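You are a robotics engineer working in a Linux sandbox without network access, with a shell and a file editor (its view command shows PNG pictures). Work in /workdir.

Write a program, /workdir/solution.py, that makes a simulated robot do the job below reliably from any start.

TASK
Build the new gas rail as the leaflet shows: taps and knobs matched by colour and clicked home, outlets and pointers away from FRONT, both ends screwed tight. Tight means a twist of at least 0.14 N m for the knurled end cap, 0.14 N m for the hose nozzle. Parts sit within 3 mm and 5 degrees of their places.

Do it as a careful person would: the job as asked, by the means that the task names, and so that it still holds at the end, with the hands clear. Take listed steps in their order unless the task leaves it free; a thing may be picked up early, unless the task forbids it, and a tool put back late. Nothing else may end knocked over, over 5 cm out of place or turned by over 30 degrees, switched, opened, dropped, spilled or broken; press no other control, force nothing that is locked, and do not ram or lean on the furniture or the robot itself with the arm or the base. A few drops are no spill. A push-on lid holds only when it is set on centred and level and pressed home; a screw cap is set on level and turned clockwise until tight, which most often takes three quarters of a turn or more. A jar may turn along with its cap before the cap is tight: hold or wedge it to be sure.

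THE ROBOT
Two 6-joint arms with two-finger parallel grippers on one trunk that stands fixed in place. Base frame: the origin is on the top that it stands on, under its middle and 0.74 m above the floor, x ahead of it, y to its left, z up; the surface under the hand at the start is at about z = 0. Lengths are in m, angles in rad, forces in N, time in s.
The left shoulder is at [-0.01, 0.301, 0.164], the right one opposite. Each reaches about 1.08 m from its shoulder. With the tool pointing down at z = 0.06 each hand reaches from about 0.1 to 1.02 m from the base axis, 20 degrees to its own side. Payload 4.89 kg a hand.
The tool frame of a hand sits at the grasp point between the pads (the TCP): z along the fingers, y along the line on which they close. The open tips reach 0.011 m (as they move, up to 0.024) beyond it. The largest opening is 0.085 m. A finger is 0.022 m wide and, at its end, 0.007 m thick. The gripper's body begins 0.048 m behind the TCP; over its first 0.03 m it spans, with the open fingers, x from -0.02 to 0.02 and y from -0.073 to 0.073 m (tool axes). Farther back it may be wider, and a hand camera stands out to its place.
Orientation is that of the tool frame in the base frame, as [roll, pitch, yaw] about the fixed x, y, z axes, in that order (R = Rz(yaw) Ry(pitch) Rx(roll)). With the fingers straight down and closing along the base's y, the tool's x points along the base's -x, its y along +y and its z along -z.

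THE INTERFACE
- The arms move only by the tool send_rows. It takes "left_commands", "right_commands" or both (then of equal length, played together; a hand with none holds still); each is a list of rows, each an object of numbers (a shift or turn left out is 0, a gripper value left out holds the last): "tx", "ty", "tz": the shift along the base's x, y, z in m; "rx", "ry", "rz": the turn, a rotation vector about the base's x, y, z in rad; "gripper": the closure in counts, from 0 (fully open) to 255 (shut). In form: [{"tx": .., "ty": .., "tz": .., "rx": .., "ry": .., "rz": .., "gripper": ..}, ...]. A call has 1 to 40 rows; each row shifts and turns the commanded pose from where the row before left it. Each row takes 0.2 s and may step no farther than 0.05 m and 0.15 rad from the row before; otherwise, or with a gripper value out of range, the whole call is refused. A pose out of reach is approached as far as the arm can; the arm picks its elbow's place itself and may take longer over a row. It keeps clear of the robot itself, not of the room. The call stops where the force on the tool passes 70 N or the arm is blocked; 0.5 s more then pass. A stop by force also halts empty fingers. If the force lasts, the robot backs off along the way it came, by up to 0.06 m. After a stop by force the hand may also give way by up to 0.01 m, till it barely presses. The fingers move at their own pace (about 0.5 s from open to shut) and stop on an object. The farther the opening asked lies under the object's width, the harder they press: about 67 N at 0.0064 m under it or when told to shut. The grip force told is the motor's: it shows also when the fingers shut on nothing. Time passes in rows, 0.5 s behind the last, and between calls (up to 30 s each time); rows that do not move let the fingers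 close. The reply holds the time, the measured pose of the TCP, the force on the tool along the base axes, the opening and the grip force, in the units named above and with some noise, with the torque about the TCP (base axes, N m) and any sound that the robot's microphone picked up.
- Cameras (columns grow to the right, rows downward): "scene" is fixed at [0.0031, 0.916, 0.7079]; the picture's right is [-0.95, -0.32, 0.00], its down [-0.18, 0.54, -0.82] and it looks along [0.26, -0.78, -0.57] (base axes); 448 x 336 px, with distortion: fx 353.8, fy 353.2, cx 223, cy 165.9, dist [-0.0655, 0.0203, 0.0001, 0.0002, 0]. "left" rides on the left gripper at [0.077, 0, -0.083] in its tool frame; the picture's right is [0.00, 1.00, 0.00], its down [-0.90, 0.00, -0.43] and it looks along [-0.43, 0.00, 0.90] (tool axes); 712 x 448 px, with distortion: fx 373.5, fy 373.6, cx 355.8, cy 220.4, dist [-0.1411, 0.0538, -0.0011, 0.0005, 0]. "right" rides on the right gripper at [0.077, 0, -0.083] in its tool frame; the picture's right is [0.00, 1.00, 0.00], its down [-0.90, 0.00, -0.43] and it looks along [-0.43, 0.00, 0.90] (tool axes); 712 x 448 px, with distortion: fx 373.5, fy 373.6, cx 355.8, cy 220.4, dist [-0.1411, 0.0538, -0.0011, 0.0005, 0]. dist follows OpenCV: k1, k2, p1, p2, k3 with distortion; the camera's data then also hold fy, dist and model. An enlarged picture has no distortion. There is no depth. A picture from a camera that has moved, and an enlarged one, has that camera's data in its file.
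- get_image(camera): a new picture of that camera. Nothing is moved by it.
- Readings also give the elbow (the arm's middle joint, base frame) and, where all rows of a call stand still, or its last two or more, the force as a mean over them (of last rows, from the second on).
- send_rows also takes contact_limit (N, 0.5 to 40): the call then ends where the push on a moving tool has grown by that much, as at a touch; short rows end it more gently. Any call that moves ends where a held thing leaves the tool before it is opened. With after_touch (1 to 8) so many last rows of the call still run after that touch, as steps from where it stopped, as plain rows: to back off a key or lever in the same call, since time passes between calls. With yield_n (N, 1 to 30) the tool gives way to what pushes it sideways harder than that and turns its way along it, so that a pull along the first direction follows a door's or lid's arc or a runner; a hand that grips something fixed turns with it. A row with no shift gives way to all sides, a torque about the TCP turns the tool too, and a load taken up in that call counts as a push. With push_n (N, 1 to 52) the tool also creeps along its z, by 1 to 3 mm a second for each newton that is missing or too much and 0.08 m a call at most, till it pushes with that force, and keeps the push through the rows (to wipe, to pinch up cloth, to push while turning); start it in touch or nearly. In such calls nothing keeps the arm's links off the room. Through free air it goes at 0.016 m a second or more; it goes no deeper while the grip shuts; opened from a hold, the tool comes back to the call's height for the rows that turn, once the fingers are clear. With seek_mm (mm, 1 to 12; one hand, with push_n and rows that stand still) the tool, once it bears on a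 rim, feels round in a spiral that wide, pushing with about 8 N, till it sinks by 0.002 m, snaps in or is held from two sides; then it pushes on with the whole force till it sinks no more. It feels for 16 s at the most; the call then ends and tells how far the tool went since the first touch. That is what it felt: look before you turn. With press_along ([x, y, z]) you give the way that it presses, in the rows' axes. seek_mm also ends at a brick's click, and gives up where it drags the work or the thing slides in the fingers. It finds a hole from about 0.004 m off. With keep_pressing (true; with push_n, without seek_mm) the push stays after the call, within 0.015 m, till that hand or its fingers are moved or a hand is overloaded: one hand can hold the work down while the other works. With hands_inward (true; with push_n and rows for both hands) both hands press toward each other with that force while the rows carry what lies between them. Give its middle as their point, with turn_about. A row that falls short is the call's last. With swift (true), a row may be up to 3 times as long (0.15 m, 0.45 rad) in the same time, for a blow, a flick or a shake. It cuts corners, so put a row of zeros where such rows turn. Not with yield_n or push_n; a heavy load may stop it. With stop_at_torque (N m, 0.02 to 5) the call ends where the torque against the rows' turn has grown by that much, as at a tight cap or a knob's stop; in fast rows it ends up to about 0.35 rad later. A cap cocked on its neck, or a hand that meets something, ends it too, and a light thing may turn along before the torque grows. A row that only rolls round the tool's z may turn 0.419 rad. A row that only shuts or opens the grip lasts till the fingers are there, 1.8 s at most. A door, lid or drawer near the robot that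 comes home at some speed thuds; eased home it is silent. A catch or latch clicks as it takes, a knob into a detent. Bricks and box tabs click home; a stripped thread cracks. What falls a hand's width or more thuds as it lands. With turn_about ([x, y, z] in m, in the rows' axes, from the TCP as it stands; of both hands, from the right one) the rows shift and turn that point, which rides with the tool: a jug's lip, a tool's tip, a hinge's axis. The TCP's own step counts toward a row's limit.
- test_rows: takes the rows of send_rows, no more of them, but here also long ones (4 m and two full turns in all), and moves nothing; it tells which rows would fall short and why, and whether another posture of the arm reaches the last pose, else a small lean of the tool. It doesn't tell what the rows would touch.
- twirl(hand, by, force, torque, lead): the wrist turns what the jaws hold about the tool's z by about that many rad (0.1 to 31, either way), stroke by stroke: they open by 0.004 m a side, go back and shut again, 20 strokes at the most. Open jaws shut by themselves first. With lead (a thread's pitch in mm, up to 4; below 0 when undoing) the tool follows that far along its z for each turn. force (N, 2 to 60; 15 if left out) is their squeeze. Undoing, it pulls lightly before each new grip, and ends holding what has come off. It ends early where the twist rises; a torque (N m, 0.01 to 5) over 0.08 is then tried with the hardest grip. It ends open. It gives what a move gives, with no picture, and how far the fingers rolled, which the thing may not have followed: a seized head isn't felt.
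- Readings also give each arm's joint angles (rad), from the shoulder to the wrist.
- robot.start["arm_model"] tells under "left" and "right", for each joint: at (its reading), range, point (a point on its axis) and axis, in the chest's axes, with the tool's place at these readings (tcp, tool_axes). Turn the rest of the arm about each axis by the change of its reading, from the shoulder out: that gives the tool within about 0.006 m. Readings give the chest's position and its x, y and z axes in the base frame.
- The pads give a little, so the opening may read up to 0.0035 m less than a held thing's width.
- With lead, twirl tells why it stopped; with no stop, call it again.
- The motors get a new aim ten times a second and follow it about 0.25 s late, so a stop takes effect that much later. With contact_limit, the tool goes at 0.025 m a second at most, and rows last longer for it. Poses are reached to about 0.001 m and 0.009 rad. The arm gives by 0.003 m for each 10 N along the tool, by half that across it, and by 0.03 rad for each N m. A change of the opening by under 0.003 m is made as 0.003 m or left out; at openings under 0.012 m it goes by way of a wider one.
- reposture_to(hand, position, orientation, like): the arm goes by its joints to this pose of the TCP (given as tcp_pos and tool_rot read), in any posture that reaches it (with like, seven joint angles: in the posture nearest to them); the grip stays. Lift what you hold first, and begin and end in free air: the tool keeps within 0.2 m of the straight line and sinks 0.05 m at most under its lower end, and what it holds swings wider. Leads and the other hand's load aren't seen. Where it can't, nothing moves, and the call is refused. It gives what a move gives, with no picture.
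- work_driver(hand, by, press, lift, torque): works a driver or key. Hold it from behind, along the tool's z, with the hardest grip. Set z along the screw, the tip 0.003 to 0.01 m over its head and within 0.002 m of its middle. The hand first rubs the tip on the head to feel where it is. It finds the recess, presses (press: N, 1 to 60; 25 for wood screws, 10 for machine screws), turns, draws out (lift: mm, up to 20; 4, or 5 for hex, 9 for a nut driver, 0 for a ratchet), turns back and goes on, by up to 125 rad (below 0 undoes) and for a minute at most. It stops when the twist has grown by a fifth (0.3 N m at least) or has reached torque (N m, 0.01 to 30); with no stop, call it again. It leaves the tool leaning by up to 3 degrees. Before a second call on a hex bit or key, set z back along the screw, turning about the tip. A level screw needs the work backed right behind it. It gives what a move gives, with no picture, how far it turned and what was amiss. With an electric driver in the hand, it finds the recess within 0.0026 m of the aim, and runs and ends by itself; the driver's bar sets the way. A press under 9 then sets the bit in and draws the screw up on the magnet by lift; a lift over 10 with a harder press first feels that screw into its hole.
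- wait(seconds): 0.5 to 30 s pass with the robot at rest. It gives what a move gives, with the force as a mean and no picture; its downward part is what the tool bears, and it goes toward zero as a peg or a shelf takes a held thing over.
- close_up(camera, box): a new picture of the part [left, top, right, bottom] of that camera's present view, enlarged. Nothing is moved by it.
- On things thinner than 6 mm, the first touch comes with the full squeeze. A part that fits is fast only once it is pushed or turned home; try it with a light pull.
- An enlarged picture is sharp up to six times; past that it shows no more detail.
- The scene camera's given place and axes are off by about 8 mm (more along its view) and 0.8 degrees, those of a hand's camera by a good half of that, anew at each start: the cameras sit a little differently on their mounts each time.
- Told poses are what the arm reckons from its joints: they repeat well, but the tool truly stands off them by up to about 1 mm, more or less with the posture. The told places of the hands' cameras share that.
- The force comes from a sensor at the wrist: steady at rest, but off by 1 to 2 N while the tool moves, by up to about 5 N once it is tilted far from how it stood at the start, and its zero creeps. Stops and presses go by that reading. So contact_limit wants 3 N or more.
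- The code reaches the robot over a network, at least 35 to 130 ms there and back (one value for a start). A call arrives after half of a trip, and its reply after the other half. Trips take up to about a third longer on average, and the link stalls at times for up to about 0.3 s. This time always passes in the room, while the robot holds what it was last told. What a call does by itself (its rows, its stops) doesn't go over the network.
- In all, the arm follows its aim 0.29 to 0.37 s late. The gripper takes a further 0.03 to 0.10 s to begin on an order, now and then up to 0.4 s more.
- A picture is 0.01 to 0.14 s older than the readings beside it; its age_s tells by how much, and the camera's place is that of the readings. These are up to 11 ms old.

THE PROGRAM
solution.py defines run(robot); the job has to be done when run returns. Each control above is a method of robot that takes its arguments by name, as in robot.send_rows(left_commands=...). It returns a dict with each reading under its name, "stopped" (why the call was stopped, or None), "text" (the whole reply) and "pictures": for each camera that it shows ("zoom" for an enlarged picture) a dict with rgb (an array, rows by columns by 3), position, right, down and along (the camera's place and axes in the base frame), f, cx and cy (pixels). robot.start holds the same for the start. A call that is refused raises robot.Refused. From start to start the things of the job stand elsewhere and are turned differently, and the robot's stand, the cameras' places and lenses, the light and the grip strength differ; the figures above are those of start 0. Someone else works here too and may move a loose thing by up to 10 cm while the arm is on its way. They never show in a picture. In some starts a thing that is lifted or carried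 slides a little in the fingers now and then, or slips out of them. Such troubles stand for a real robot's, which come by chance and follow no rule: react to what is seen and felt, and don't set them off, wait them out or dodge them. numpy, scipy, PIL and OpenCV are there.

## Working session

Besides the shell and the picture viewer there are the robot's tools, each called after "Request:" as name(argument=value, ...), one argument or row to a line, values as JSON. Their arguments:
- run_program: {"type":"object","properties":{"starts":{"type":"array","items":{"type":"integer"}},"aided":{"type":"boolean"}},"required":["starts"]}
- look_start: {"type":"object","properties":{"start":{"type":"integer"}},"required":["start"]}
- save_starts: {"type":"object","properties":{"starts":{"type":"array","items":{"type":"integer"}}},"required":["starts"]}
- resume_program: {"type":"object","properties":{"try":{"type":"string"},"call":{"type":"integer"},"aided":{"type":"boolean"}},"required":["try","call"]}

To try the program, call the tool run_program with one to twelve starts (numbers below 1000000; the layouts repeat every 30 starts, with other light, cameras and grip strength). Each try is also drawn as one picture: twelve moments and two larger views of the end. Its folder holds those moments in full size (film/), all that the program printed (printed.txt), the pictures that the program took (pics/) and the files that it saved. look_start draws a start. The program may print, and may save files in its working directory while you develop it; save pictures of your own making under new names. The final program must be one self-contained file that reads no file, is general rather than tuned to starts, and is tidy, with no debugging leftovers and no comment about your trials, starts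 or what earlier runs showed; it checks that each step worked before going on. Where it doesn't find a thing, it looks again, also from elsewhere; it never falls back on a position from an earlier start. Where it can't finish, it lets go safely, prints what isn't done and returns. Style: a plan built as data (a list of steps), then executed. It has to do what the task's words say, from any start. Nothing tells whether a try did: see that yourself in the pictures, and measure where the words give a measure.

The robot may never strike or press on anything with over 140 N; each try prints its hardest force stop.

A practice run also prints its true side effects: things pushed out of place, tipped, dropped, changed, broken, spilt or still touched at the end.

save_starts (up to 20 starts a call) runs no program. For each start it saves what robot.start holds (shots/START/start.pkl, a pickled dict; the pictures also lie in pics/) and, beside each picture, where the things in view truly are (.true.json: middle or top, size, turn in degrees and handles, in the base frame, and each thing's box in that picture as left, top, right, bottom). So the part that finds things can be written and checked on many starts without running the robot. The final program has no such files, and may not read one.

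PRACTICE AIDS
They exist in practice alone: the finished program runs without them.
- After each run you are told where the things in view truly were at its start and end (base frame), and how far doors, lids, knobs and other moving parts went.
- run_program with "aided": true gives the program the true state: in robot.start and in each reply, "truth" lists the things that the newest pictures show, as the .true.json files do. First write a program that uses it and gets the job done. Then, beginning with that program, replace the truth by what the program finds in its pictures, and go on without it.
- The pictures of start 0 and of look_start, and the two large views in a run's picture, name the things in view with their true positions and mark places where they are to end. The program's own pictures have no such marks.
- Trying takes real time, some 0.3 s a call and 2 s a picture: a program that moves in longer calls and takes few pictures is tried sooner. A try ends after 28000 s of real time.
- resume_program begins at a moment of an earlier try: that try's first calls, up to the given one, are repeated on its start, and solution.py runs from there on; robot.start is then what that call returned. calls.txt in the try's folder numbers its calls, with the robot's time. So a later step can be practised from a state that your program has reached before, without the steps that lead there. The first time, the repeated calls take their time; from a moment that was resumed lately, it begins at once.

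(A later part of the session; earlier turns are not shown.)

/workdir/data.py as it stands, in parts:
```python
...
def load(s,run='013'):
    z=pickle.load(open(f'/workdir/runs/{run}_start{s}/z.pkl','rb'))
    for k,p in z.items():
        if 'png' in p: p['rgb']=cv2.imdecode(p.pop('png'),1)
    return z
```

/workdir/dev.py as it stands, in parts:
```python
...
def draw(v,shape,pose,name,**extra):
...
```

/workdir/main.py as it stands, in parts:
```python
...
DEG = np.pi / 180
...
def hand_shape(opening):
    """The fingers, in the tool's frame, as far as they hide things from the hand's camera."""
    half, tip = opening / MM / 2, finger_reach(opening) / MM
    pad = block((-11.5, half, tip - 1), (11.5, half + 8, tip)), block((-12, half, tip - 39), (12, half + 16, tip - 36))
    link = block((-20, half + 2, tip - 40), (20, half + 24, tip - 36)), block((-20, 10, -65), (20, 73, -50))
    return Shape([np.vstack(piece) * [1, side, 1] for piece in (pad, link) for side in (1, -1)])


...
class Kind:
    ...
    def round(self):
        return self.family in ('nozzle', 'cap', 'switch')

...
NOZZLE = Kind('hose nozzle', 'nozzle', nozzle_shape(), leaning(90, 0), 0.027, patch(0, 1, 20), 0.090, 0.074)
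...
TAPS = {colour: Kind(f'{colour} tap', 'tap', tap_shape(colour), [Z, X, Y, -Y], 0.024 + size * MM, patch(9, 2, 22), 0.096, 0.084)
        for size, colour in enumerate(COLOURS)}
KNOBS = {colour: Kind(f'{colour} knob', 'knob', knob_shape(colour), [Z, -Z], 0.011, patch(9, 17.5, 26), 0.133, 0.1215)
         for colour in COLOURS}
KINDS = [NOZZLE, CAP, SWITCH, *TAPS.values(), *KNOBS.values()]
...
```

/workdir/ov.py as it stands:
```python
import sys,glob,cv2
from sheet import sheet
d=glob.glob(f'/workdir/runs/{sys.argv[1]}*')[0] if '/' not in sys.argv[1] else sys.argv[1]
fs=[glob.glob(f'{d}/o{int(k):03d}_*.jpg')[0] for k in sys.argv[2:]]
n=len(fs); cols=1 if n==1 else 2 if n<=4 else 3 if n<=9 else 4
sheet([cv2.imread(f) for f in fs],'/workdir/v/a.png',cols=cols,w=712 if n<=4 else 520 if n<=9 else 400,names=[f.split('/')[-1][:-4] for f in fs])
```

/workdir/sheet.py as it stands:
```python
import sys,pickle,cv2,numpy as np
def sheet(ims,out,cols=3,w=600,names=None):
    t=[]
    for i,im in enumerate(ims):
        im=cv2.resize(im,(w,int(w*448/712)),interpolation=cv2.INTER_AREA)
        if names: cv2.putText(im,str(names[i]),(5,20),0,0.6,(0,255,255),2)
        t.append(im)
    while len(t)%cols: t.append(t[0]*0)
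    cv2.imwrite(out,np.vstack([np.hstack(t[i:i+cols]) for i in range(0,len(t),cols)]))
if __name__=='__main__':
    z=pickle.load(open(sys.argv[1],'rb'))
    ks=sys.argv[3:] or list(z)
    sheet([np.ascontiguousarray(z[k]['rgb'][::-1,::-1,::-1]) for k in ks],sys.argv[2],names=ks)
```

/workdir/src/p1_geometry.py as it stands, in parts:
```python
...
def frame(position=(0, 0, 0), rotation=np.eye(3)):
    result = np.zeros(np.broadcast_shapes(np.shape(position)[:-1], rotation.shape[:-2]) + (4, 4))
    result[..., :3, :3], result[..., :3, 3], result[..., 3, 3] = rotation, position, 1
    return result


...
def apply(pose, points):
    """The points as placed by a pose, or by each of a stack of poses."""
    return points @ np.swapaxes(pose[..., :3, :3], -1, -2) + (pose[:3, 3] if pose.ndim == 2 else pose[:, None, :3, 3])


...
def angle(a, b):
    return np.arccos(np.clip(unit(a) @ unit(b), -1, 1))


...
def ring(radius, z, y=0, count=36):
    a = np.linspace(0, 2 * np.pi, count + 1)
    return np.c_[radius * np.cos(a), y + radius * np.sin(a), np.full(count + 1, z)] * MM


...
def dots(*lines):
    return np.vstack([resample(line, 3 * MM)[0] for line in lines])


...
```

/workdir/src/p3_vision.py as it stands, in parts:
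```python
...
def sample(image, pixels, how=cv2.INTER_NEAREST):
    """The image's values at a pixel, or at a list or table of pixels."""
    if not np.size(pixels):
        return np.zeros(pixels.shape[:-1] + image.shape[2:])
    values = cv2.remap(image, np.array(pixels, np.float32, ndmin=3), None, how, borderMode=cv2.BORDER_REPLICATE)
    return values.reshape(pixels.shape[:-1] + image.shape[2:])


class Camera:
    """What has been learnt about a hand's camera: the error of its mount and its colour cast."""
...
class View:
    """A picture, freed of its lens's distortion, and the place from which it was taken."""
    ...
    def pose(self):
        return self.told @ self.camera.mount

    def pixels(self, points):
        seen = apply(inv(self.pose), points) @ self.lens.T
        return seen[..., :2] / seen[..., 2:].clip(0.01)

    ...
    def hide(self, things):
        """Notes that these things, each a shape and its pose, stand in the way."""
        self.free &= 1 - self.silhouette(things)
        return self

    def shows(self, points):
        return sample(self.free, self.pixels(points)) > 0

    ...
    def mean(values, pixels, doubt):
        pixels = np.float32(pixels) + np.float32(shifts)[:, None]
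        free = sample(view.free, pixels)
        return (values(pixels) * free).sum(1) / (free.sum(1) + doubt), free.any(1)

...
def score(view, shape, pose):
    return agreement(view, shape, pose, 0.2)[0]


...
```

```bash
cd /workdir; for s in 0 2 5; do echo == $s; grep -B2 -A1 'seek' runs/016_start$s/log.txt | cut -c1-250 | sed 's/  */ /g'; done | grep -v '^--' | cut -c1-200
```

```text
== 0
 214.9 #129 . l 2 [-0.4 0.1 0.3] 0.01 -> [366.5 -71.1 112.3] F [-1.6 -2.3 -3.4] Tz 0.04 w 26.8 66 q -0.38 
 216.2 #130 . l 9 [ 0. 0. -17.7] 0.00 cont=6 -> [366.4 -71.1 110.8] F [-1.2 -1.6 -1.4] Tz 0.05 w 26.8 66 q -0.38 the force on the tool changed by as much as was asked
 221.7 #131 . l 3 [0. 0. 0.] 0.00 push=8 seek=4 -> [365. -72.7 100.3] F [-1.3 -2.8 -2.1] Tz 0.08 w 26.8 66 q -0.38 it sank and bears again, or is held from two sides
 222.6 #132 . l 1 [ 0. -0.1 0.1] 0.00 -> [365. -72.7 100.3] F [-1. -2.6 -1.9] Tz 0.09 w 26.8 66 q -0.38 
 311.0 #188 . l 2 [-0.3 0.8 -5.2] 0.00 -> [374.4 221.4 119. ] F [0.3 0.4 0.7] Tz 0.0 w 26.0 66 q 0.72 
 312.4 #189 . l 9 [ 0. 0. -17.9] 0.00 cont=6 -> [374.9 221.4 117.4] F [1.1 0.2 1. ] Tz -0.01 w 26.0 67 q 0.72 the force on the tool changed by as much as was asked
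 317.7 #190 . l 3 [0. 0. 0.] 0.00 push=8 seek=4 -> [372.2 220.6 106.7] F [0.3 0.9 1.2] Tz -0.01 w 26.0 67 q 0.72 it sank and bears again, or is held from two sides
 318.6 #191 . l 1 [ 0. 0.1 -0.1] 0.00 -> [372.2 220.6 106.7] F [-0.4 0.8 0.9] Tz -0.01 w 26.0 67 q 0.72 
 406.9 #246 . l 2 [ 0. -0.3 -6. ] 0.00 -> [373.3 155.4 127.3] F [ 0.7 0.1 -0.3] Tz 0.0 w 24.4 67 q 0.37 
 408.5 #247 . l 9 [ 0. 0. -17.7] 0.00 cont=6 -> [373. 155.3 122.5] F [-0.3 0.2 -0.4] Tz 0.0 w 24.4 67 q 0.37 the force on the tool changed by as much as was asked
 414.7 #248 . l 3 [0. 0. 0.] 0.00 push=8 seek=4 -> [372.3 154.6 113.6] F [1. 2.4 1.2] Tz 0.0 w 24.4 67 q 0.38 it sank and bears again, or is held from two sides
 415.7 #249 . l 1 [0. 0.3 0.1] 0.00 -> [372.4 154.6 113.6] F [0.4 2.1 1.2] Tz -0.01 w 24.4 67 q 0.38 
 508.5 #326 . r 2 [ 0. -0.6 1. ] 0.01 -> [374.1 6.1 125.1] F [ 0. -0.7 -1.2] Tz -0.02 w 27.2 66 q 0.67 
 510.2 #327 . r 10 [ 0. 0. -18.2] 0.00 cont=6 -> [373.7 6. 120.3] F [-0.3 -0.1 -0.6] Tz -0.02 w 27.2 67 q 0.68 the force on the tool changed by as much as was asked
 517.0 #328 . r 3 [0. 0. 0.] 0.00 push=8 seek=4 -> [373.1 5. 110.9] F [0. 0. 0.5] Tz 0.0 w 27.2 67 q 0.66 it sank and bears again, or is held from two sides
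 518.0 #329 . r 1 [0. 0.1 0.2] 0.00 -> [373.2 5. 110.9] F [ 0. -0.2 0.7] Tz 0.01 w 27.2 66 q 0.66 
 698.8 #525 . r 2 [-0.2 -0.3 -5.4] 0.00 -> [373.1 156.3 179.8] F [0.2 0. 0.1] Tz 0.02 w 10.8 66 q 0.87 
 700.5 #526 . r 9 [ 0. 0. -17.3] 0.00 cont=6 -> [373.5 156.1 173.8] F [ 0.6 -0.6 -0.6] Tz -0.02 w 10.8 66 q 0.87 the force on the tool changed by as much as was asked
 707.0 #527 . r 3 [0. 0. 0.] 0.00 push=8 seek=4 -> [373.2 155. 164.3] F [ 0.2 -0.3 2.3] Tz -0.02 w 10.8 67 q 0.86 it sank and bears again, or is held from two sides
 708.0 #528 . r 1 [ 0. -0. 0.4] 0.00 -> [373.1 154.9 164.4] F [ 0.3 -0.2 1. ] Tz -0.02 w 10.8 67 q 0.86 
 777.0 #597 . r 2 [-0.1 0.5 -0.5] 0.00 -> [375.5 6.8 177. ] F [ 0.2 -1. 0.1] Tz 0.0 w 10.8 66 q 0.66 
 778.5 #598 . r 9 [ 0. 0. -16.6] 0.00 cont=6 -> [375.6 6.6 174.7] F [ 1.2 -0.9 0.3] Tz 0.0 w 10.8 66 q 0.66 the force on the tool changed by as much as was asked
 782.1 #599 . r 3 [0. 0. 0.] 0.00 push=8 seek=4 -> [375.7 6.2 165.4] F [ 0.1 -0.1 2.2] Tz 0.01 w 10.8 67 q 0.66 it sank and bears again, or is held from two sides
 783.0 #600 . r 1 [-0. 0.1 0.3] 0.00 -> [375.7 6.2 165.5] F [0.6 0.2 1. ] Tz 0.01 w 10.8 67 q 0.66 
== 2
 375.7 #242 . l 2 [0.3 0.3 0. ] 0.00 -> [320.7 79.9 127.2] F [-0.1 0.4 -1.4] Tz 0.02 w 26.0 61 q 0.61 
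 377.2 #243 . l 9 [ 0. 0. -17.7] 0.00 cont=6 -> [321.1 79.8 123.4] F [-0.5 0.5 0.1] Tz 0.05 w 26.0 62 q 0.6 the force on the tool changed by as much as was asked
 380.1 #244 . l 3 [0. 0. 0.] 0.00 push=8 seek=4 -> [320.7 80.5 113.4] F [-0.1 0.1 0.8] Tz 0.03 w 26.0 62 q 0.61 it sank and bears again, or is held from two sides
 381.0 #245 . l 1 [ 0. -0. 0.4] 0.00 -> [320.7 80.6 113.9] F [-0.4 0.2 -0.7] Tz 0.02 w 26.0 62 q 0.61 
 428.1 #283 . r 2 [-0. -0.2 -4.8] 0.01 -> [322.1 5.3 124. ] F [-0.1 0.3 -0.4] Tz 0.01 w 27.2 61 q 0.75 
 429.6 #284 . r 10 [ 0. 0. -18.1] 0.00 cont=6 -> [321.7 5.1 121. ] F [ 0. 0.6 -0.1] Tz 0.01 w 27.2 61 q 0.75 the force on the tool changed by as much as was asked
 432.6 #285 . r 3 [0. 0. 0.] 0.00 push=8 seek=4 -> [321.1 5.5 110.7] F [-0.2 0.3 1.4] Tz 0.0 w 27.2 61 q 0.75 it sank and bears again, or is held from two sides
 433.5 #286 . r 1 [-0. 0. 0.2] 0.00 -> [321.1 5.5 110.7] F [-0.1 0.3 1.2] Tz 0.0 w 27.2 61 q 0.75 
 468.1 #322 . r 2 [-0.4 0.2 -4.6] 0.00 -> [321.2 159.8 160.9] F [0.2 0.2 0.7] Tz 0.01 w 29.3 62 q -0.62 
 469.7 #323 . r 17 [ 0. 0. -32.] 0.00 cont=6 -> [321.5 159.8 157.5] F [-0.1 0.7 1.1] Tz 0.02 w 29.3 62 q -0.62 the force on the tool changed by as much as was asked
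 477.4 #324 . r 3 [0. 0. 0.] 0.00 push=8 seek=4 -> [320.7 155.3 133.4] F [0. 0. 1.5] Tz 0.02 w 29.3 62 q -0.63 it sank and bears again, or is held from two sides
 478.3 #325 . r 1 [-0. -0. -0.1] 0.00 -> [320.7 155.4 133.4] F [-0.1 0.3 0.9] Tz 0.02 w 29.3 62 q -0.63 
 504.1 #351 . r 2 [-0.9 0.1 -0.6] 0.01 -> [320.4 84.3 158.3] F [-0.1 0.2 0.5] Tz 0.0 w 29.6 61 q -0.72 
 505.4 #352 . r 16 [ 0. 0. -30.9] 0.00 cont=6 -> [320.5 84.7 157.1] F [-0.3 0.2 1.6] Tz 0.0 w 29.6 61 q -0.72 the force on the tool changed by as much as was asked
 513.1 #353 . r 3 [0. 0. 0.] 0.00 push=8 seek=4 -> [321.3 80.3 132.4] F [0.3 0.1 1.3] Tz 0.02 w 29.6 61 q -0.72 it sank and bears again, or is held from two sides
 514.1 #354 . r 1 [ 0.1 -0. -0.1] 0.00 -> [321.4 80.4 132.4] F [0. 0.3 0.5] Tz 0.02 w 29.6 61 q -0.72 
 581.2 #395 . r 2 [ 0.2 0.3 -5.9] 0.00 -> [330.9 6.3 160.3] F [1.5 0.7 1.8] Tz 0.06 w 30.0 62 q 0.41 
 582.3 #396 . r 16 [ 0. 0. -31.3] 0.00 cont=6 -> [330.9 6.1 160.3] F [1.6 0.3 0.3] Tz 0.04 w 30.0 62 q 0.41 the force on the tool changed by as much as was asked
 587.2 #397 . r 3 [0. 0. 0.] 0.00 push=8 seek=4 -> [331.9 5.5 135.9] F [ 1.7 1.2 -0.9] Tz 0.02 w 30.0 62 q 0.39 it sank and bears again, or is held from two sides
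 588.1 #398 . r 1 [ 0. 0.1 -1.1] 0.00 -> [332. 5.5 135.9] F [1.3 0.9 2. ] Tz 0.04 w 30.0 62 q 0.39 
 682.6 #479 . r 2 [-0.6 0.2 0.2] 0.00 -> [321.3 79.5 179.9] F [-0.2 0.7 0.4] Tz 0.01 w 10.8 61 q 0.84 
 684.4 #480 . r 9 [ 0. 0. -17.6] 0.00 cont=6 -> [320.9 79.4 174.8] F [-0.3 0.7 1.3] Tz 0.01 w 10.8 62 q 0.84 the force on the tool changed by as much as was asked
 688.4 #481 . r 3 [0. 0. 0.] 0.00 push=8 seek=4 -> [322.4 80. 164. ] F [-0.6 0.5 1.7] Tz 0.0 w 10.8 62 q 0.84 it sank and bears again, or is held from two sides
 689.3 #482 . r 1 [-0.1 -0. 0.1] 0.00 -> [322.4 79.9 164. ] F [-0.3 0.4 1.3] Tz 0.0 w 10.8 62 q 0.84 
 733.8 #521 . l 2 [ 1. -0. -0.2] 0.00 -> [320.2 5.2 178.7] F [-0.1 0.3 -0.7] Tz 0.0 w 10.8 62 q -2.39 
 735.4 #522 . l 9 [ 0. 0. -16.8] 0.00 cont=6 -> [320.2 5.2 174.1] F [ 0.3 0. -0.5] Tz 0.01 w 10.8 62 q -2.39 the force on the tool changed by as much as was asked
 742.9 #523 . l 3 [0. 0. 0.] 0.00 push=8 seek=4 -> [319.1 5.1 164.8] F [1.4 0.4 0.9] Tz 0.0 w 10.8 62 q -2.38 it sank and bears again, or is held from two sides
 743.8 #524 . l 1 [0.2 0. 0.2] 0.00 -> [319. 5.2 164.8] F [ 2.6 -0.5 1.1] Tz 0.0 w 10.8 62 q -2.38 
== 5
 246.4 #158 . l 2 [-0.5 0.3 -0.2] 0.00 -> [376. 169.6 118.8] F [-0.4 0. -0.5] Tz 0.02 w 25.5 63 q 0.33 
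 247.8 #159 . l 10 [ 0. 0. -18.2] 0.00 cont=6 -> [374.9 169.6 115.1] F [-1.2 -0.8 -0.7] Tz 0.01 w 25.5 63 q 0.33 the force on the tool changed by as much as was asked
 253.4 #160 . l 3 [0. 0. 0.] 0.00 push=8 seek=4 -> [374.9 170. 105.5] F [-1.2 0. -0.4] Tz 0.02 w 25.5 63 q 0.32 it sank and bears again, or is held from two sides
 254.3 #161 . l 1 [-0.1 0. -0.3] 0.00 -> [374.9 170. 105.5] F [-0.8 0.2 -0.1] Tz 0.02 w 25.5 63 q 0.32 
 338.0 #216 . l 2 [ 0.8 -0. -0.1] 0.01 -> [372.2 104.5 127.3] F [ 0.1 0.1 -0.5] Tz 0.02 w 24.5 63 q 0.48 
 339.8 #217 . l 10 [ 0. 0. -18.2] 0.00 cont=6 -> [371.8 104.7 120.7] F [-0.2 0.1 -0.8] Tz 0.02 w 24.5 63 q 0.48 the force on the tool changed by as much as was asked
 346.9 #218 . l 3 [0. 0. 0.] 0.00 push=8 seek=4 -> [371.1 104.5 112. ] F [-0.3 0.2 0.4] Tz 0.03 w 24.5 62 q 0.49 it sank and bears again, or is held from two sides
 347.8 #219 . l 1 [-0.1 0. -0. ] 0.00 -> [371.1 104.5 112. ] F [0.5 0.5 0.6] Tz 0.02 w 24.5 62 q 0.49 
 432.9 #295 . l 2 [-0.9 0. 0.3] 0.00 -> [372.1 -44.6 126.1] F [ 0.4 -1. -0.9] Tz 0.0 w 27.2 63 q 0.73 
 434.6 #296 . l 10 [ 0. 0. -18.2] 0.00 cont=6 -> [371.1 -44.7 121.1] F [-0.9 -0.7 -1.5] Tz -0.02 w 27.2 62 q 0.73 the force on the tool changed by as much as was asked
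 442.0 #297 . l 3 [0. 0. 0.] 0.00 push=8 seek=4 -> [370.8 -45.5 112. ] F [0. 0.5 1.3] Tz 0.01 w 27.2 63 q 0.74 it sank and bears again, or is held from two sides
 442.9 #298 . l 1 [-0.1 0.2 0.4] 0.00 -> [370.6 -45.5 112.1] F [0.3 0.1 0.9] Tz 0.01 w 27.2 62 q 0.74 
 476.9 #333 . l 2 [-0.1 -0.5 0.3] 0.01 -> [376.7 104.3 159.9] F [-0.3 0.5 -0.2] Tz 0.02 w 28.9 62 q 0.46 
 478.5 #334 . l 16 [ 0. 0. -30.9] 0.00 cont=6 -> [376.9 104.2 157. ] F [-0.5 0.1 0.3] Tz 0.02 w 28.9 62 q 0.46 the force on the tool changed by as much as was asked
 483.4 #335 . l 3 [0. 0. 0.] 0.00 push=8 seek=4 -> [375.8 104.9 133.5] F [-0.7 -0.1 -0.1] Tz 0.01 w 28.9 63 q 0.46 it sank and bears again, or is held from two sides
 484.3 #336 . l 1 [-0.1 -0.1 -0.3] 0.00 -> [375.8 104.9 133.5] F [-0.7 0. -0.2] Tz 0.02 w 28.9 62 q 0.46 
 537.6 #396 . l 2 [-0.1 0.1 -5.1] 0.00 -> [385.7 -45.4 158.3] F [-0.7 -0.6 -1.9] Tz -0.03 w 28.9 63 q 0.3 
 538.9 #397 . l 16 [ 0. 0. -31.1] 0.00 cont=6 -> [385.9 -45. 156.4] F [ 0.1 -0.4 -2.6] Tz -0.02 w 28.9 62 q 0.31 the force on the tool changed by as much as was asked
 542.4 #398 . l 3 [0. 0. 0.] 0.00 push=8 seek=4 -> [386.5 -45.2 149.6] F [-0.8 -0.8 -1.6] Tz -0.06 w 28.9 63 q 0.3 it sank and bears again, or is held from two sides
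 543.3 #399 . l 1 [-0. -0. -0.2] 0.00 -> [386.5 -45.2 149.6] F [-1. -1.1 -1.7] Tz -0.1 w 28.9 63 q 0.3 
 572.7 #426 . l 2 [-0. -0.2 -5.2] 0.01 -> [373. 104.2 179.1] F [ 0.2 0.3 -0.2] Tz -0.02 w 10.9 63 q -2.65 
 574.4 #427 . l 9 [ 0. 0. -16.6] 0.00 cont=6 -> [372.7 104.5 174.2] F [0. 0.2 0.5] Tz -0.01 w 10.9 62 q -2.65 the force on the tool changed by as much as was asked
 578.2 #428 . l 3 [0. 0. 0.] 0.00 push=8 seek=4 -> [372.9 104.4 164.5] F [0.2 0.5 0.7] Tz 0.01 w 10.9 63 q -2.65 it sank and bears again, or is held from two sides
 579.0 #429 . l 1 [ 0. 0. -0.] 0.00 -> [372.8 104.4 164.5] F [0.2 0.1 0.5] Tz 0.01 w 10.9 62 q -2.65 
 615.9 #462 . l 2 [ 0.6 -0.4 -0.2] 0.01 -> [375.3 30. 179.3] F [-0.2 -0.2 0.1] Tz 0.0 w 10.9 63 q 0.61 
 617.7 #463 . l 9 [ 0. 0. -16.4] 0.00 cont=6 -> [375.2 30. 173.7] F [-0.6 0.1 -0.3] Tz -0.02 w 10.9 63 q 0.61 the force on the tool changed by as much as was asked
 624.6 #464 . l 3 [0. 0. 0.] 0.00 push=8 seek=4 -> [374.1 29.3 164.3] F [0.7 0.1 0.9] Tz -0.01 w 10.9 63 q 0.62 it sank and bears again, or is held from two sides
 625.5 #465 . l 1 [ 0.1 0. -0.1] 0.00 -> [374.1 29.3 164.3] F [ 0.4 -0.2 0.8] Tz -0.01 w 10.9 63 q 0.62 
```

```bash
cd /workdir; python ov.py 016_start5 44 45 46 47
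```

```text
(no output)
```

View /workdir/v/a.png

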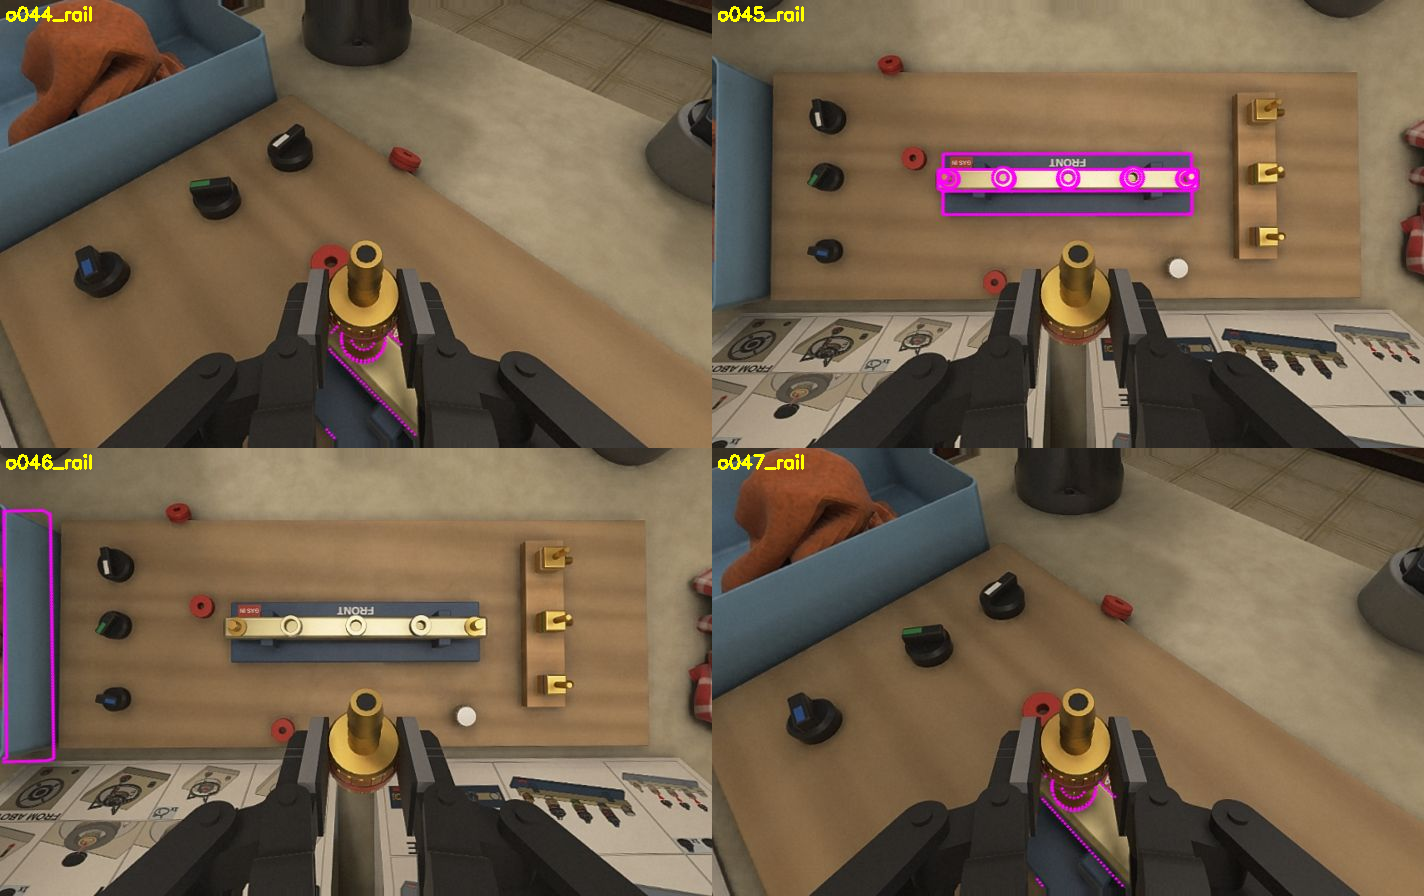

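```bash
cd /workdir; df -h . | tail -1; du -sh runs; ls runs/016_start2/pics | head -8; ls runs/016_start2/pics | wc -l; sed -n 316,324p runs/016_start2/calls.txt | cut -c1-150; python - <<'EOF'
import pickle,glob,numpy as np
np.set_printoptions(precision=1,suppress=True)
for s in (0,2,5,19):
    f=sorted(glob.glob(f'runs/016_start{s}/o0[3-4]*_id.pkl'))[-1]; d=pickle.load(open(f,'rb'))
    print(s,d['board'][:3,3]*1e3,np.degrees(np.arctan2(d['board'][1,0],d['board'][0,0])).round(2),d['rail'][:3,3]*1e3)
print(d['truth'][:3])
EOF
cat t_part.py; cat data.py; cat t_plan.py
```

```text
/dev/vda        252G  2.6G   79G   4% /
1.1G	runs
000_left.json
000_left.png
000_right.json
000_right.png
000_scene.json
000_scene.png
006_right.json
006_right.png
232
316 460.9 s test_rows
317 462.3 s send_rows
318 465.2 s send_rows
319 465.3 s get_image
320 465.6 s close_up
321 467.0 s send_rows
322 468.1 s send_rows
323 469.7 s send_rows
324 477.4 s send_rows
0 [372.1  81.5  -0.8] -0.06 [372.3  80.7   0. ]
2 [320.8  81.1  -0.9] 0.47 [322.1  80.2  -0. ]
5 [373.4  30.6  -0.9] -0.14 [372.9  30.    0. ]
19 [322.  131.6  -0.7] 0.48 [321.8 131.8  -0.1]
[{'name': 'ignition switch', 'centre': [0.404, 0.007, 0.018], 'size': [0.03, 0.029, 0.011], 'yaw': 135.0, 'tilt': 0, 'foot_top_z': [0.012, 0.023]}, {'name': 'ignition switch', 'centre': [0.227, -0.028, 0.018], 'size': [0.03, 0.029, 0.011], 'yaw': -45.0, 'tilt': 0, 'foot_top_z': [0.012, 0.023]}, {'name': 'ignition switch', 'centre': [0.205, -0.132, 0.018], 'size': [0.03, 0.029, 0.011], 'yaw': 118.0, 'tilt': 0, 'foot_top_z': [0.012, 0.023]}]
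from dv import *
cal=pickle.load(open('cal.pkl','rb'))
FAM={'knurled':'cap','nozzle':'nozzle','switch':'switch','gas tap':'tap','control':'knob'}
CEN=dict(cap=[0,0,11],nozzle=[0,0,24.5],switch=[0,0,5.5],tap=[8,0,18.5],knob=[0,0,13.5])
rng=np.random.default_rng(0); ims=[];names=[]
for n,fam in FAM.items():
  if len(sys.argv)>1 and fam not in sys.argv[1:]: continue
  for s in STARTS:
    z=load(s)
    for k in z:
        if n in k:
            t0=time.time()
            h=k.split('_')[0]; cam=Camera(); cam.mount,cam.tint,rail=cal[s,h]; v=View(z[k],cam)
            T=min(truth(z[k],n) or [dict(centre=[0,0,0],yaw=0,tilt=0)],key=lambda t:norm(v.pixels(np.array(t['centre']))-[356,224])); C=np.array(T['centre'])
            if not C.any(): continue
            rail=frame(rail[:3,3]); v.hide([(hand_shape(OPEN),tool_of(v)),(MANIFOLD,rail)])
            t=recognise(v,[x for x in KINDS if x.family==fam or 'all' in sys.argv],C+rng.normal(0,.004,3),fake(rail).terrain)
            if t is None: print(s,k,'NONE'); continue
            p=t.pose; c=apply(p,np.array(CEN[t.kind.family])*MM)
            print(s,k.replace('_',' ')[:24].ljust(24),t.kind.name[:10].ljust(10),f'{t.score:.2f} {score(v,t.kind.shape,p):.2f}','err',(c-C)*1e3,'tilt',round(angle(p[:3,2],Z)/DEG),T['tilt'],*(['yaw',round((np.arctan2(p[1,0],p[0,0])/DEG-90-T['yaw']+180)%360-180,1)] if not t.kind.round else []),f'{time.time()-t0:.1f}s')
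            ims.append(crop(v,draw(v,t.kind.shape,p),C,30)); names.append(f'{s} {k[5:12]}')
sheet(ims,'v/a.png',cols=6,w=320,names=names)
import pickle,cv2,numpy as np
def load(s,run='013'):
    z=pickle.load(open(f'/workdir/runs/{run}_start{s}/z.pkl','rb'))
    for k,p in z.items():
        if 'png' in p: p['rgb']=cv2.imdecode(p.pop('png'),1)
    return z
import os; os.environ['OMP_NUM_THREADS']='1'
from main import *
import pickle,time,sys,re
np.set_printoptions(precision=2,suppress=True,linewidth=170)
L={int(b.split()[0]):[(m[0].strip(),np.array(eval(m[1])),m[2],m[3]) for m in re.findall(r'([a-z \-]+) (\[[^\]]+\]) y(\S+) t(\w+)',b.split('\n')[1])] for b in open('layouts.txt').read().split('== ')[1:]}
class Fake:
    class Refused(Exception): pass
    def __init__(s,n): s.start=pickle.load(open(f'shots/{n}/start.pkl','rb'))
    def test_rows(s,**k): return {'text':'ok'}
def world(n):
    job=Job(Fake(n)); T=L[n]
    M=[t[1] for t in T if 'manifold' in t[0] or 'board' in t[0]]
    M=M[0] if M else [t[1] for t in T if 'large tap' in t[0]][0]-[-.09,.258,0]
    job.rail=job.board=frame([M[0],M[1],0]); job.arm=job.arms['left']; job.use=lambda a:setattr(job,'arm',a)
    for name,c,yaw,tilt in T:
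        col=dict(small='blue',medium='green',large='white').get(name.split()[0])
        k=NOZZLE if 'nozzle' in name else CAP if 'cap' in name else SWITCH if 'switch' in name else TAPS[col] if name.endswith(' tap') else KNOBS[col] if 'knob' in name else None
        if k is None: continue
        yaw=float(yaw)*DEG; t=float(tilt)*DEG
        if k.round: R=turn(Z*(yaw+YAW0 if k is not SWITCH or t>1.4 else np.pi))@turn(Y*t)
        else: R=turn(Z*(yaw+np.pi/2))
        mid=dict(nozzle=[0,0,24.5],cap=[0,0,11],switch=[0,0,5.5],tap=[8,0,18.5],knob=[0,0,13.5])[k.family]
        job.loose.append(Thing(k,frame(c-R@np.array(mid)*MM,R)))
    return job,M
YAW0=0
if __name__=='__main__':
  YAW0=float(sys.argv[1])*DEG
  for n in map(int,sys.argv[2:]):
    job,M=world(n); out=[]; t0=time.time()
    for st in PLAN[2:]:
        seat=st.subject; th=[t for t in job.loose if t.kind is seat.kind]
        if not th: continue
        th=th[0]
        try:
            g=job.choose(th,seat); dest='' if norm(g.goals[0]-seat.pose(job.rail))<.05 else 'UP' if len(g.goals)==24 else 'LIE'
            lean=angle(g.tool[:3,2],-Z)/DEG; sl=slant(g.load.pose)/DEG
            if lean>1 or g.cost>1.3 or dest or g.opening-th.kind.width<.01: out.append(f"{seat.kind.family}:{g.arm.side[0]} c{g.cost:.1f} l{lean:.0f} s{sl:.0f}{'v' if g.load.pose[0,2]<-.25 else ''} g{(g.opening-th.kind.width)*1e3:.0f} {dest}")
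        except Setback as e: out.append('FAIL '+str(e))
        job.loose.remove(th); job.filled.append(seat)
    print(n,round(time.time()-t0),' | '.join(out),flush=True)
```

View /workdir/runs/016_start2/film.png

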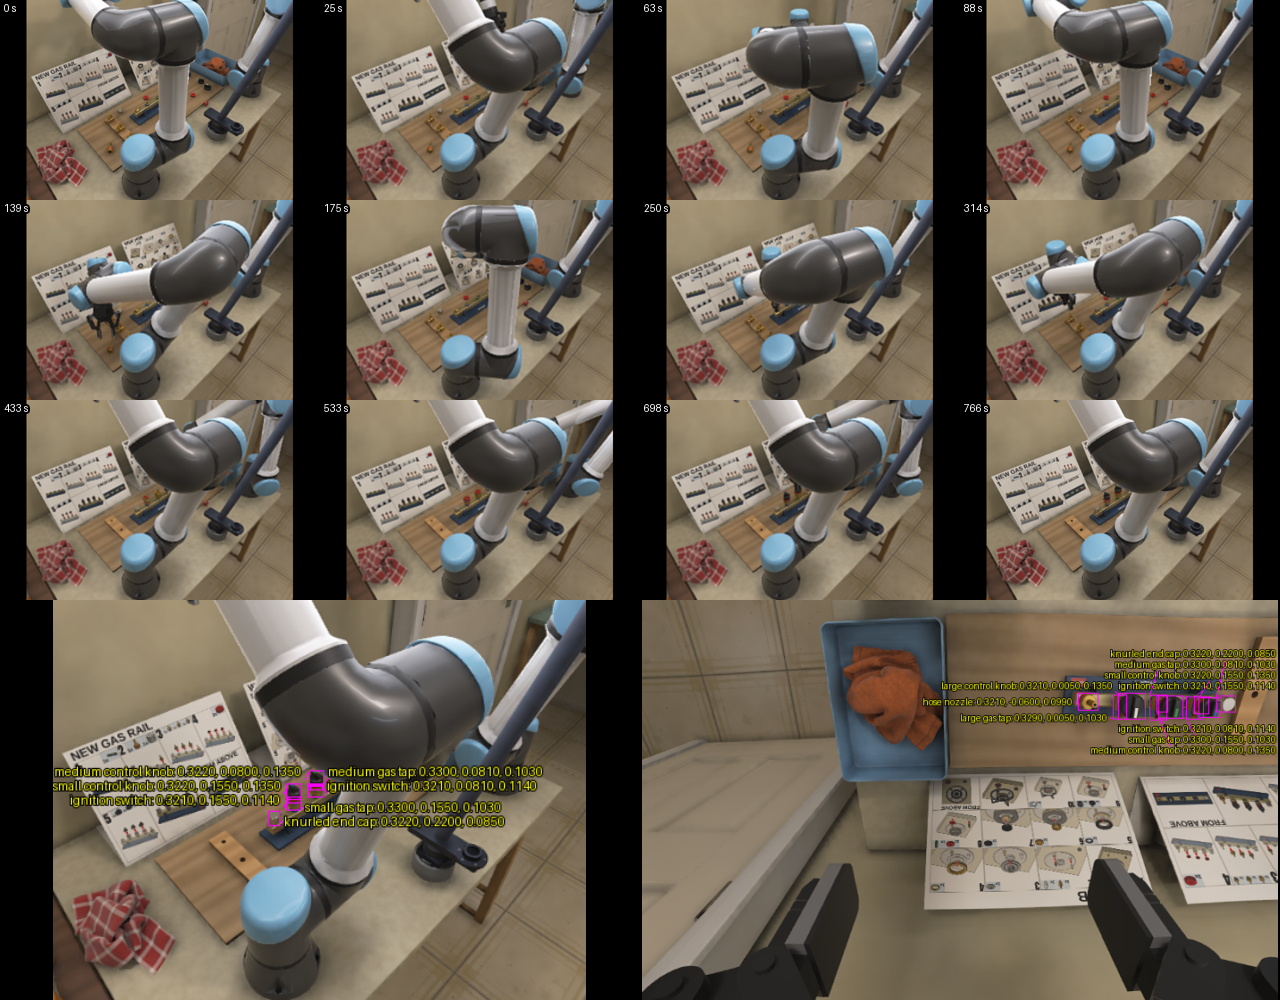

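```bash
cd /workdir; cat > od.py <<'EOF'
"""Offline access to saved overlays."""
from dv import *
def get(f):
    d=pickle.load(open(f,'rb')); p=d['p']; p['rgb']=cv2.imdecode(p.pop('png'),1)
    cam=Camera(); cam.mount,cam.tint=d['mount'],d['tint']; v=View(p,cam)
    v.free=np.unpackbits(d['free'])[:v.free.size].reshape(v.free.shape); d['view']=v; return d
def files(run,*ks): return [glob.glob(f'/workdir/runs/{run}/o{int(k):03d}_*.pkl')[0] for k in ks]
BY={k.name:k for k in KINDS}
EOF
python - <<'EOF'
from od import *
# stable rests
for k in (NOZZLE,TAPS['blue'],KNOBS['blue'],KNOBS['white']):
    vols=[ConvexHull(s).volume for s in k.shape.solids]; cs=[s[ConvexHull(s).vertices].mean(0) for s in k.shape.solids]
    com=np.average(cs,axis=0,weights=vols); h=ConvexHull(k.shape.points); out={}
    for eq,sx in zip(h.equations,h.simplices):
        foot=com-eq[:3]*(eq[:3]@com+eq[3]); a,b,c=k.shape.points[sx]
        w=np.linalg.lstsq(np.c_[b-a,c-a],foot-a,rcond=None)[0]
        if w.min()>-1e-6 and w.sum()<1+1e-6: out[(round(angle(-eq[:3],Z)/DEG),round(abs(np.arctan2(-eq[1],-eq[0]))/DEG) if not k.round else 0)]=round(-(eq[:3]@com+eq[3])*1e3,1)
    print(k.name,com*1e3,sorted(out.items()))
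ims=[]
for f in sorted(glob.glob('runs/016_start2/pics/*.png')):
    n=int(f.split('/')[-1][:3])
    if 200<n<290 and 'zoom' in f: ims.append(cv2.imread(f))
print(len(ims)); sheet(ims[:9],'v/a.png',cols=3,w=520)
EOF
```

```text
hose nozzle [-0.  -0.  14.3] [((0, 0), np.float64(14.3)), ((90, 0), np.float64(13.1)), ((180, 0), np.float64(34.7))]
blue tap [ 1.4  0.  12.9] [((0, 0), np.float64(24.9)), ((49, 132), np.float64(19.4)), ((90, 0), np.float64(13.4)), ((90, 90), np.float64(12.0)), ((90, 180), np.float64(26.6)), ((180, 180), np.float64(36.1))]
blue knob [-0.  -0.  11.8] [((0, 180), np.float64(11.8)), ((98, 15), np.float64(15.7)), ((98, 165), np.float64(15.7)), ((99, 5), np.float64(15.7)), ((99, 25), np.float64(15.7)), ((99, 155), np.float64(15.7)), ((99, 175), np.float64(15.7)), ((100, 0), np.float64(15.7)), ((100, 180), np.float64(15.7)), ((101, 35), np.float64(15.6)), ((101, 145), np.float64(15.6)), ((127, 90), np.float64(12.7)), ((180, 180), np.float64(15.2))]
white knob [-0.  -0.  11.3] [((0, 180), np.float64(11.3)), ((90, 5), np.float64(20.9)), ((90, 15), np.float64(20.9)), ((90, 25), np.float64(20.9)), ((90, 35), np.float64(20.9)), ((90, 45), np.float64(20.9)), ((90, 55), np.float64(20.9)), ((90, 65), np.float64(20.9)), ((90, 75), np.float64(20.9)), ((90, 85), np.float64(20.9)), ((90, 95), np.float64(20.9)), ((90, 105), np.float64(20.9)), ((90, 115), np.float64(20.9)), ((90, 125), np.float64(20.9)), ((90, 135), np.float64(20.9)), ((90, 145), np.float64(20.9)), ((90, 155), np.float64(20.9)), ((90, 165), np.float64(20.9)), ((90, 175), np.float64(20.9)), ((99, 5), np.float64(20.7)), ((99, 15), np.float64(20.7)), ((99, 165), np.float64(20.7)), ((99, 175), np.float64(20.7)), ((100, 0), np.float64(20.7)), ((100, 180), np.float64(20.7)), ((101, 25), np.float64(20.6)),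 ((101, 155), np.float64(20.6)), ((140, 90), np.float64(14.7)), ((180, 180), np.float64(15.7))]
6
```

View /workdir/v/a.png

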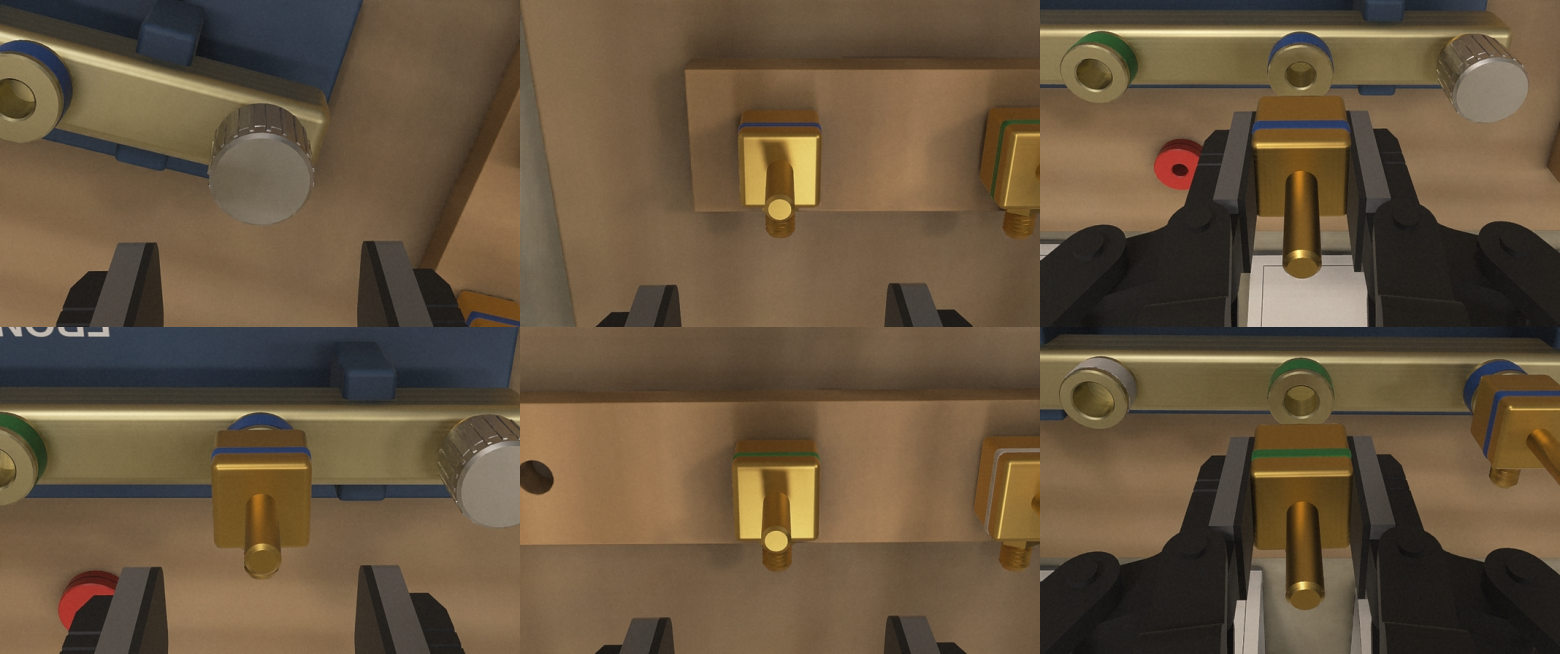

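```bash
cd /workdir; grep 'ID blue knob' runs/016_start2/log.txt | cut -c1-170; grep -A1 '^== 2 ' layouts.txt | cut -c1-900; python - <<'EOF'
from od import *
for f in sorted(glob.glob('runs/016_start*/o*_id.pkl')):
    d=get(f)
    if d['kind']=='end cap' and d['score']>.2:
        v=d['view']; p=d['pose']; T=[t for t in d['truth'] if 'cap' in t['name'] and norm(np.array(t['centre'])-p[:3,3])<.03]
        px=v.pixels(apply(p,dots(ring(8,22),ring(3,22)))) 
        print(f[9:22],'TRUE' if T else 'junk',round(d['score'],2),round(angle(p[:3,2],Z)/DEG),[round(float(np.median(sample(t,px))),2) for t in v.tones],round(v.shows(apply(p,CAP.shape.points)).mean(),2))
EOF
```

```text
  25.3 #18   ID blue knob 0.78 [ 396.2 -258.5   20. ] tilt0 z>-109 x>-75 4 o002 TRUE small contro [-0.2 -0.5  5. ] y-164.0 t0 0.7s
 604.1 #413   ID blue knob 0.78 [ 395.6 -259.2   20. ] tilt0 z>-98 x>-74 3 o066 TRUE small contro [0.4 0.2 5. ] y-164.0 t0 0.4s
 616.4 #425    ID blue knob 0.82 [ 395.5 -258.1   20. ] tilt0 z>-99 x>-74 4 o067 TRUE small contro [ 0.5 -0.9  5. ] y-165.0 t0 0.8s
 624.6 #431   ID blue knob 0.78 [ 395.1 -258.9   20. ] tilt0 z>-89 x>-75 3 o070 TRUE small contro [ 0.9 -0.1  5. ] y-165.0 t0 0.5s
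== 2 [0.5293, 0.1869, 0.36] [0.475, -0.2977, 0.3198] [0.0003, 0.0001, 0.164]
   ignition switch [0.416,0.086,0.018] y-107.0 t0; ignition switch [0.247,-0.123,0.018] y86.0 t0; ignition switch [0.153,-0.123,0.014] y95.0 t90; small tap [0.392,0.338,0.047] y0.0 t0; small knob [0.396,-0.259,0.025] y-164.0 t0; medium tap [0.312,0.338,0.047] y0.0 t0; medium knob [0.295,-0.259,0.025] y135.0 t0; large tap [0.232,0.338,0.047] y0.0 t0; large knob [0.232,-0.24,0.025] y-80.0 t0; knurled end cap [0.424,0.257,0.023] y-84.0 t0; hose nozzle [0.266,0.424,0.026] y-33.0 t90; wok hob leaflet [0.591,-0.155,0.133] y-90.0 t0; rail leaflet [0.601,0.332,0.133] y-90.0 t0; orange t-shirt [0.318,-0.428,0.036] yNone tNone; washing basket [0.327,-0.431,0.04] y0.0 t0; new manifold [0.322,0.08,0.051] y-90.0 t0
start0/o007_i junk 0.29 0 [-0.09, -0.08, -0.29, 0.0] 1.0
start0/o012_i junk 0.25 95 [0.19, 0.29, -0.26, 0.01] 1.0
start0/o018_i TRUE 0.53 0 [0.05, 0.11, 0.64, 0.0] 1.0
start0/o020_i junk 0.25 0 [-0.16, -0.13, -0.47, 0.0] 1.0
start0/o023_i junk 0.22 90 [0.19, 0.31, -0.1, 0.02] 0.5
start0/o042_i junk 0.27 0 [-0.15, -0.13, -0.36, 0.0] 1.0
start0/o043_i junk 0.21 0 [-0.09, -0.09, -0.09, 0.0] 1.0
start0/o044_i junk 0.23 0 [0.07, 0.53, 0.64, 0.0] 0.17
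start0/o050_i junk 0.35 93 [0.05, 0.06, -0.21, 0.01] 0.5
start0/o051_i junk 0.25 0 [-0.09, -0.09, -0.06, 0.0] 1.0
start0/o058_i TRUE 0.54 0 [0.06, 0.11, 0.69, 0.0] 1.0
start19/o008_ junk 0.26 0 [-0.09, -0.09, -0.34, 0.0] 1.0
start19/o012_ junk 0.26 175 [0.14, 0.44, 0.18, 0.01] 0.2
start19/o016_ junk 0.22 176 [0.02, -0.01, -0.91, 0.0] 1.0
start19/o021_ junk 0.26 0 [-0.17, -0.15, -0.36, 0.0] 1.0
start19/o025_ junk 0.22 0 [-0.09, -0.1, -0.14, 0.0] 1.0
start19/o038_ TRUE 0.35 84 [0.23, 0.19, -0.16, 0.02] 1.0
start19/o050_ TRUE 0.4 88 [0.08, 0.14, 0.3, 0.02] 1.0
start19/o061_ TRUE 0.41 88 [0.07, 0.14, 0.2, 0.02] 1.0
start19/o073_ TRUE 0.25 86 [0.08, 0.12, 0.44, 0.02] 1.0
start19/o083_ junk 0.27 0 [-0.1, -0.09, -0.19, 0.0] 1.0
start19/o087_ junk 0.24 0 [-0.1, -0.1, -0.15, 0.0] 1.0
start19/o090_ junk 0.28 0 [-0.09, -0.1, -0.25, 0.0] 1.0
start19/o094_ junk 0.26 0 [-0.09, -0.1, -0.17, 0.0] 1.0
start2/o008_i junk 0.27 0 [-0.1, -0.09, -0.33, 0.0] 1.0
start2/o015_i junk 0.21 0 [-0.1, -0.1, -0.32, 0.0] 1.0
start2/o017_i TRUE 0.49 0 [0.06, 0.11, 0.48, 0.0] 1.0
start2/o019_i junk 0.23 0 [-0.16, -0.13, -0.48, 0.0] 1.0
start2/o043_i TRUE 0.58 0 [0.09, 0.19, 0.12, 0.0] 1.0
start5/o010_i junk 0.28 0 [-0.09, -0.09, -0.29, 0.0] 1.0
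start5/o013_i junk 0.23 89 [0.15, 0.45, -0.1, 0.01] 0.31
start5/o022_i TRUE 0.57 8 [0.05, 0.1, 0.55, 0.0] 1.0
start5/o024_i junk 0.25 0 [-0.17, -0.14, -0.5, 0.0] 1.0
start5/o025_i junk 0.23 0 [-0.08, -0.09, -0.31, 0.0] 1.0
start5/o035_i junk 0.27 0 [-0.12, -0.12, -0.45, 0.0] 1.0
start5/o051_i TRUE 0.48 0 [0.09, 0.19, 0.01, 0.0] 1.0
```

```bash
cd /workdir; grep -n 'RAIL\|check_load' runs/016_start2/log.txt | sed -n '18,32p' | cut -c1-150; ls runs/016_start2/pics | grep '^3[12]'; python - <<'EOF'
from od import *
d=get(files('016_start2',57)[0]); print(d['kind'])
cam=d['view'].camera
f=[f for f in sorted(glob.glob('runs/016_start2/pics/31[89]_right.png')+glob.glob('runs/016_start2/pics/320_right.png'))][0]
v=View(pic(f),cam); rail=d['rail']
built=[(s.kind.shape,s.pose(rail)) for s in [st.subject for st in PLAN[2:7]]]
v.hide([(hand_shape(d['opening']),d['tool']),(SWITCH.shape,d['pose'])]+built)
true=frame([.3205,.0803,0],rail[:3,:3])
print(score(v,RAIL,rail),score(v,RAIL,true))
a=draw(v,RAIL,rail); b=draw(v,RAIL,true)
sheet([a,b],'v/a.png',cols=2,w=900)
EOF
```

```text
250: 397.8 #264   RAIL 0.81 [321.1  80.2  -0.2] [ 0.2 -0.3 -0. ] 0.47  0.1s
264: 424.8 #280    RAIL 0.79 [320.1  80.8  -0. ] [-1.   0.6  0.1] 0.37  0.1s
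265: 424.8 #281    FIT check_load white tap 0.68 d [ 1.7  0.4 -1.6] [ 0.1  0.  -0.1] o054
290: 450.8 #305   RAIL 0.81 [320.2  80.5  -0. ] [ 0.1 -0.3 -0. ] 0.35  0.1s
303: 465.2 #319    RAIL 0.85 [320.7  83.5  -0. ] [0.4 3.  0. ] 0.25  0.1s
304: 465.2 #320    FIT check_load ignition switch 0.66 d [ 0.6  0.6 -1.3] [ 0.  -3.9  0. ] o057
316: 483.9 #332   RAIL 0.77 [320.7  82.6   0. ] [ 0.  -0.9  0. ] 0.27  0.1s
329: 499.1 #346    RAIL 0.76 [320.2  83.   -0. ] [-0.5  0.4 -0. ] 0.21  0.1s
330: 499.1 #347    FIT check_load ignition switch 0.58 d [ 2.1  0.7 -2.4] [ 0.  -0.8 -0. ] o060
344: 519.7 #361   RAIL 0.79 [320.   79.8   0. ] [-0.2 -3.2  0. ] 0.26  0.1s
372: 578.2 #392    RAIL 0.77 [321.   81.9   0. ] [ 1.   2.2 -0. ] 0.21  0.1s
373: 578.2 #393    FIT check_load ignition switch 0.75 d [ 2.   0.5 -2.1] [0.  0.9 0. ] o064
388: 598.4 #408   RAIL 0.79 [319.9  80.6  -0.1] [-1.1 -1.4 -0.1] 0.32  0.1s
419: 635.7 #440    RAIL 0.80 [321.6  80.4  -0. ] [ 1.7 -0.2  0. ] 0.34  0.1s
420: 635.7 #441    FIT check_load blue knob 0.62 d [ 0.2  0.5 -0. ] [ 0.1 -1.4 -0. ] o071
310_zoom.json
310_zoom.png
319_right.json
319_right.png
320_zoom.json
320_zoom.png
ignition switch
0.72001435546875 0.7748009917932913
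```

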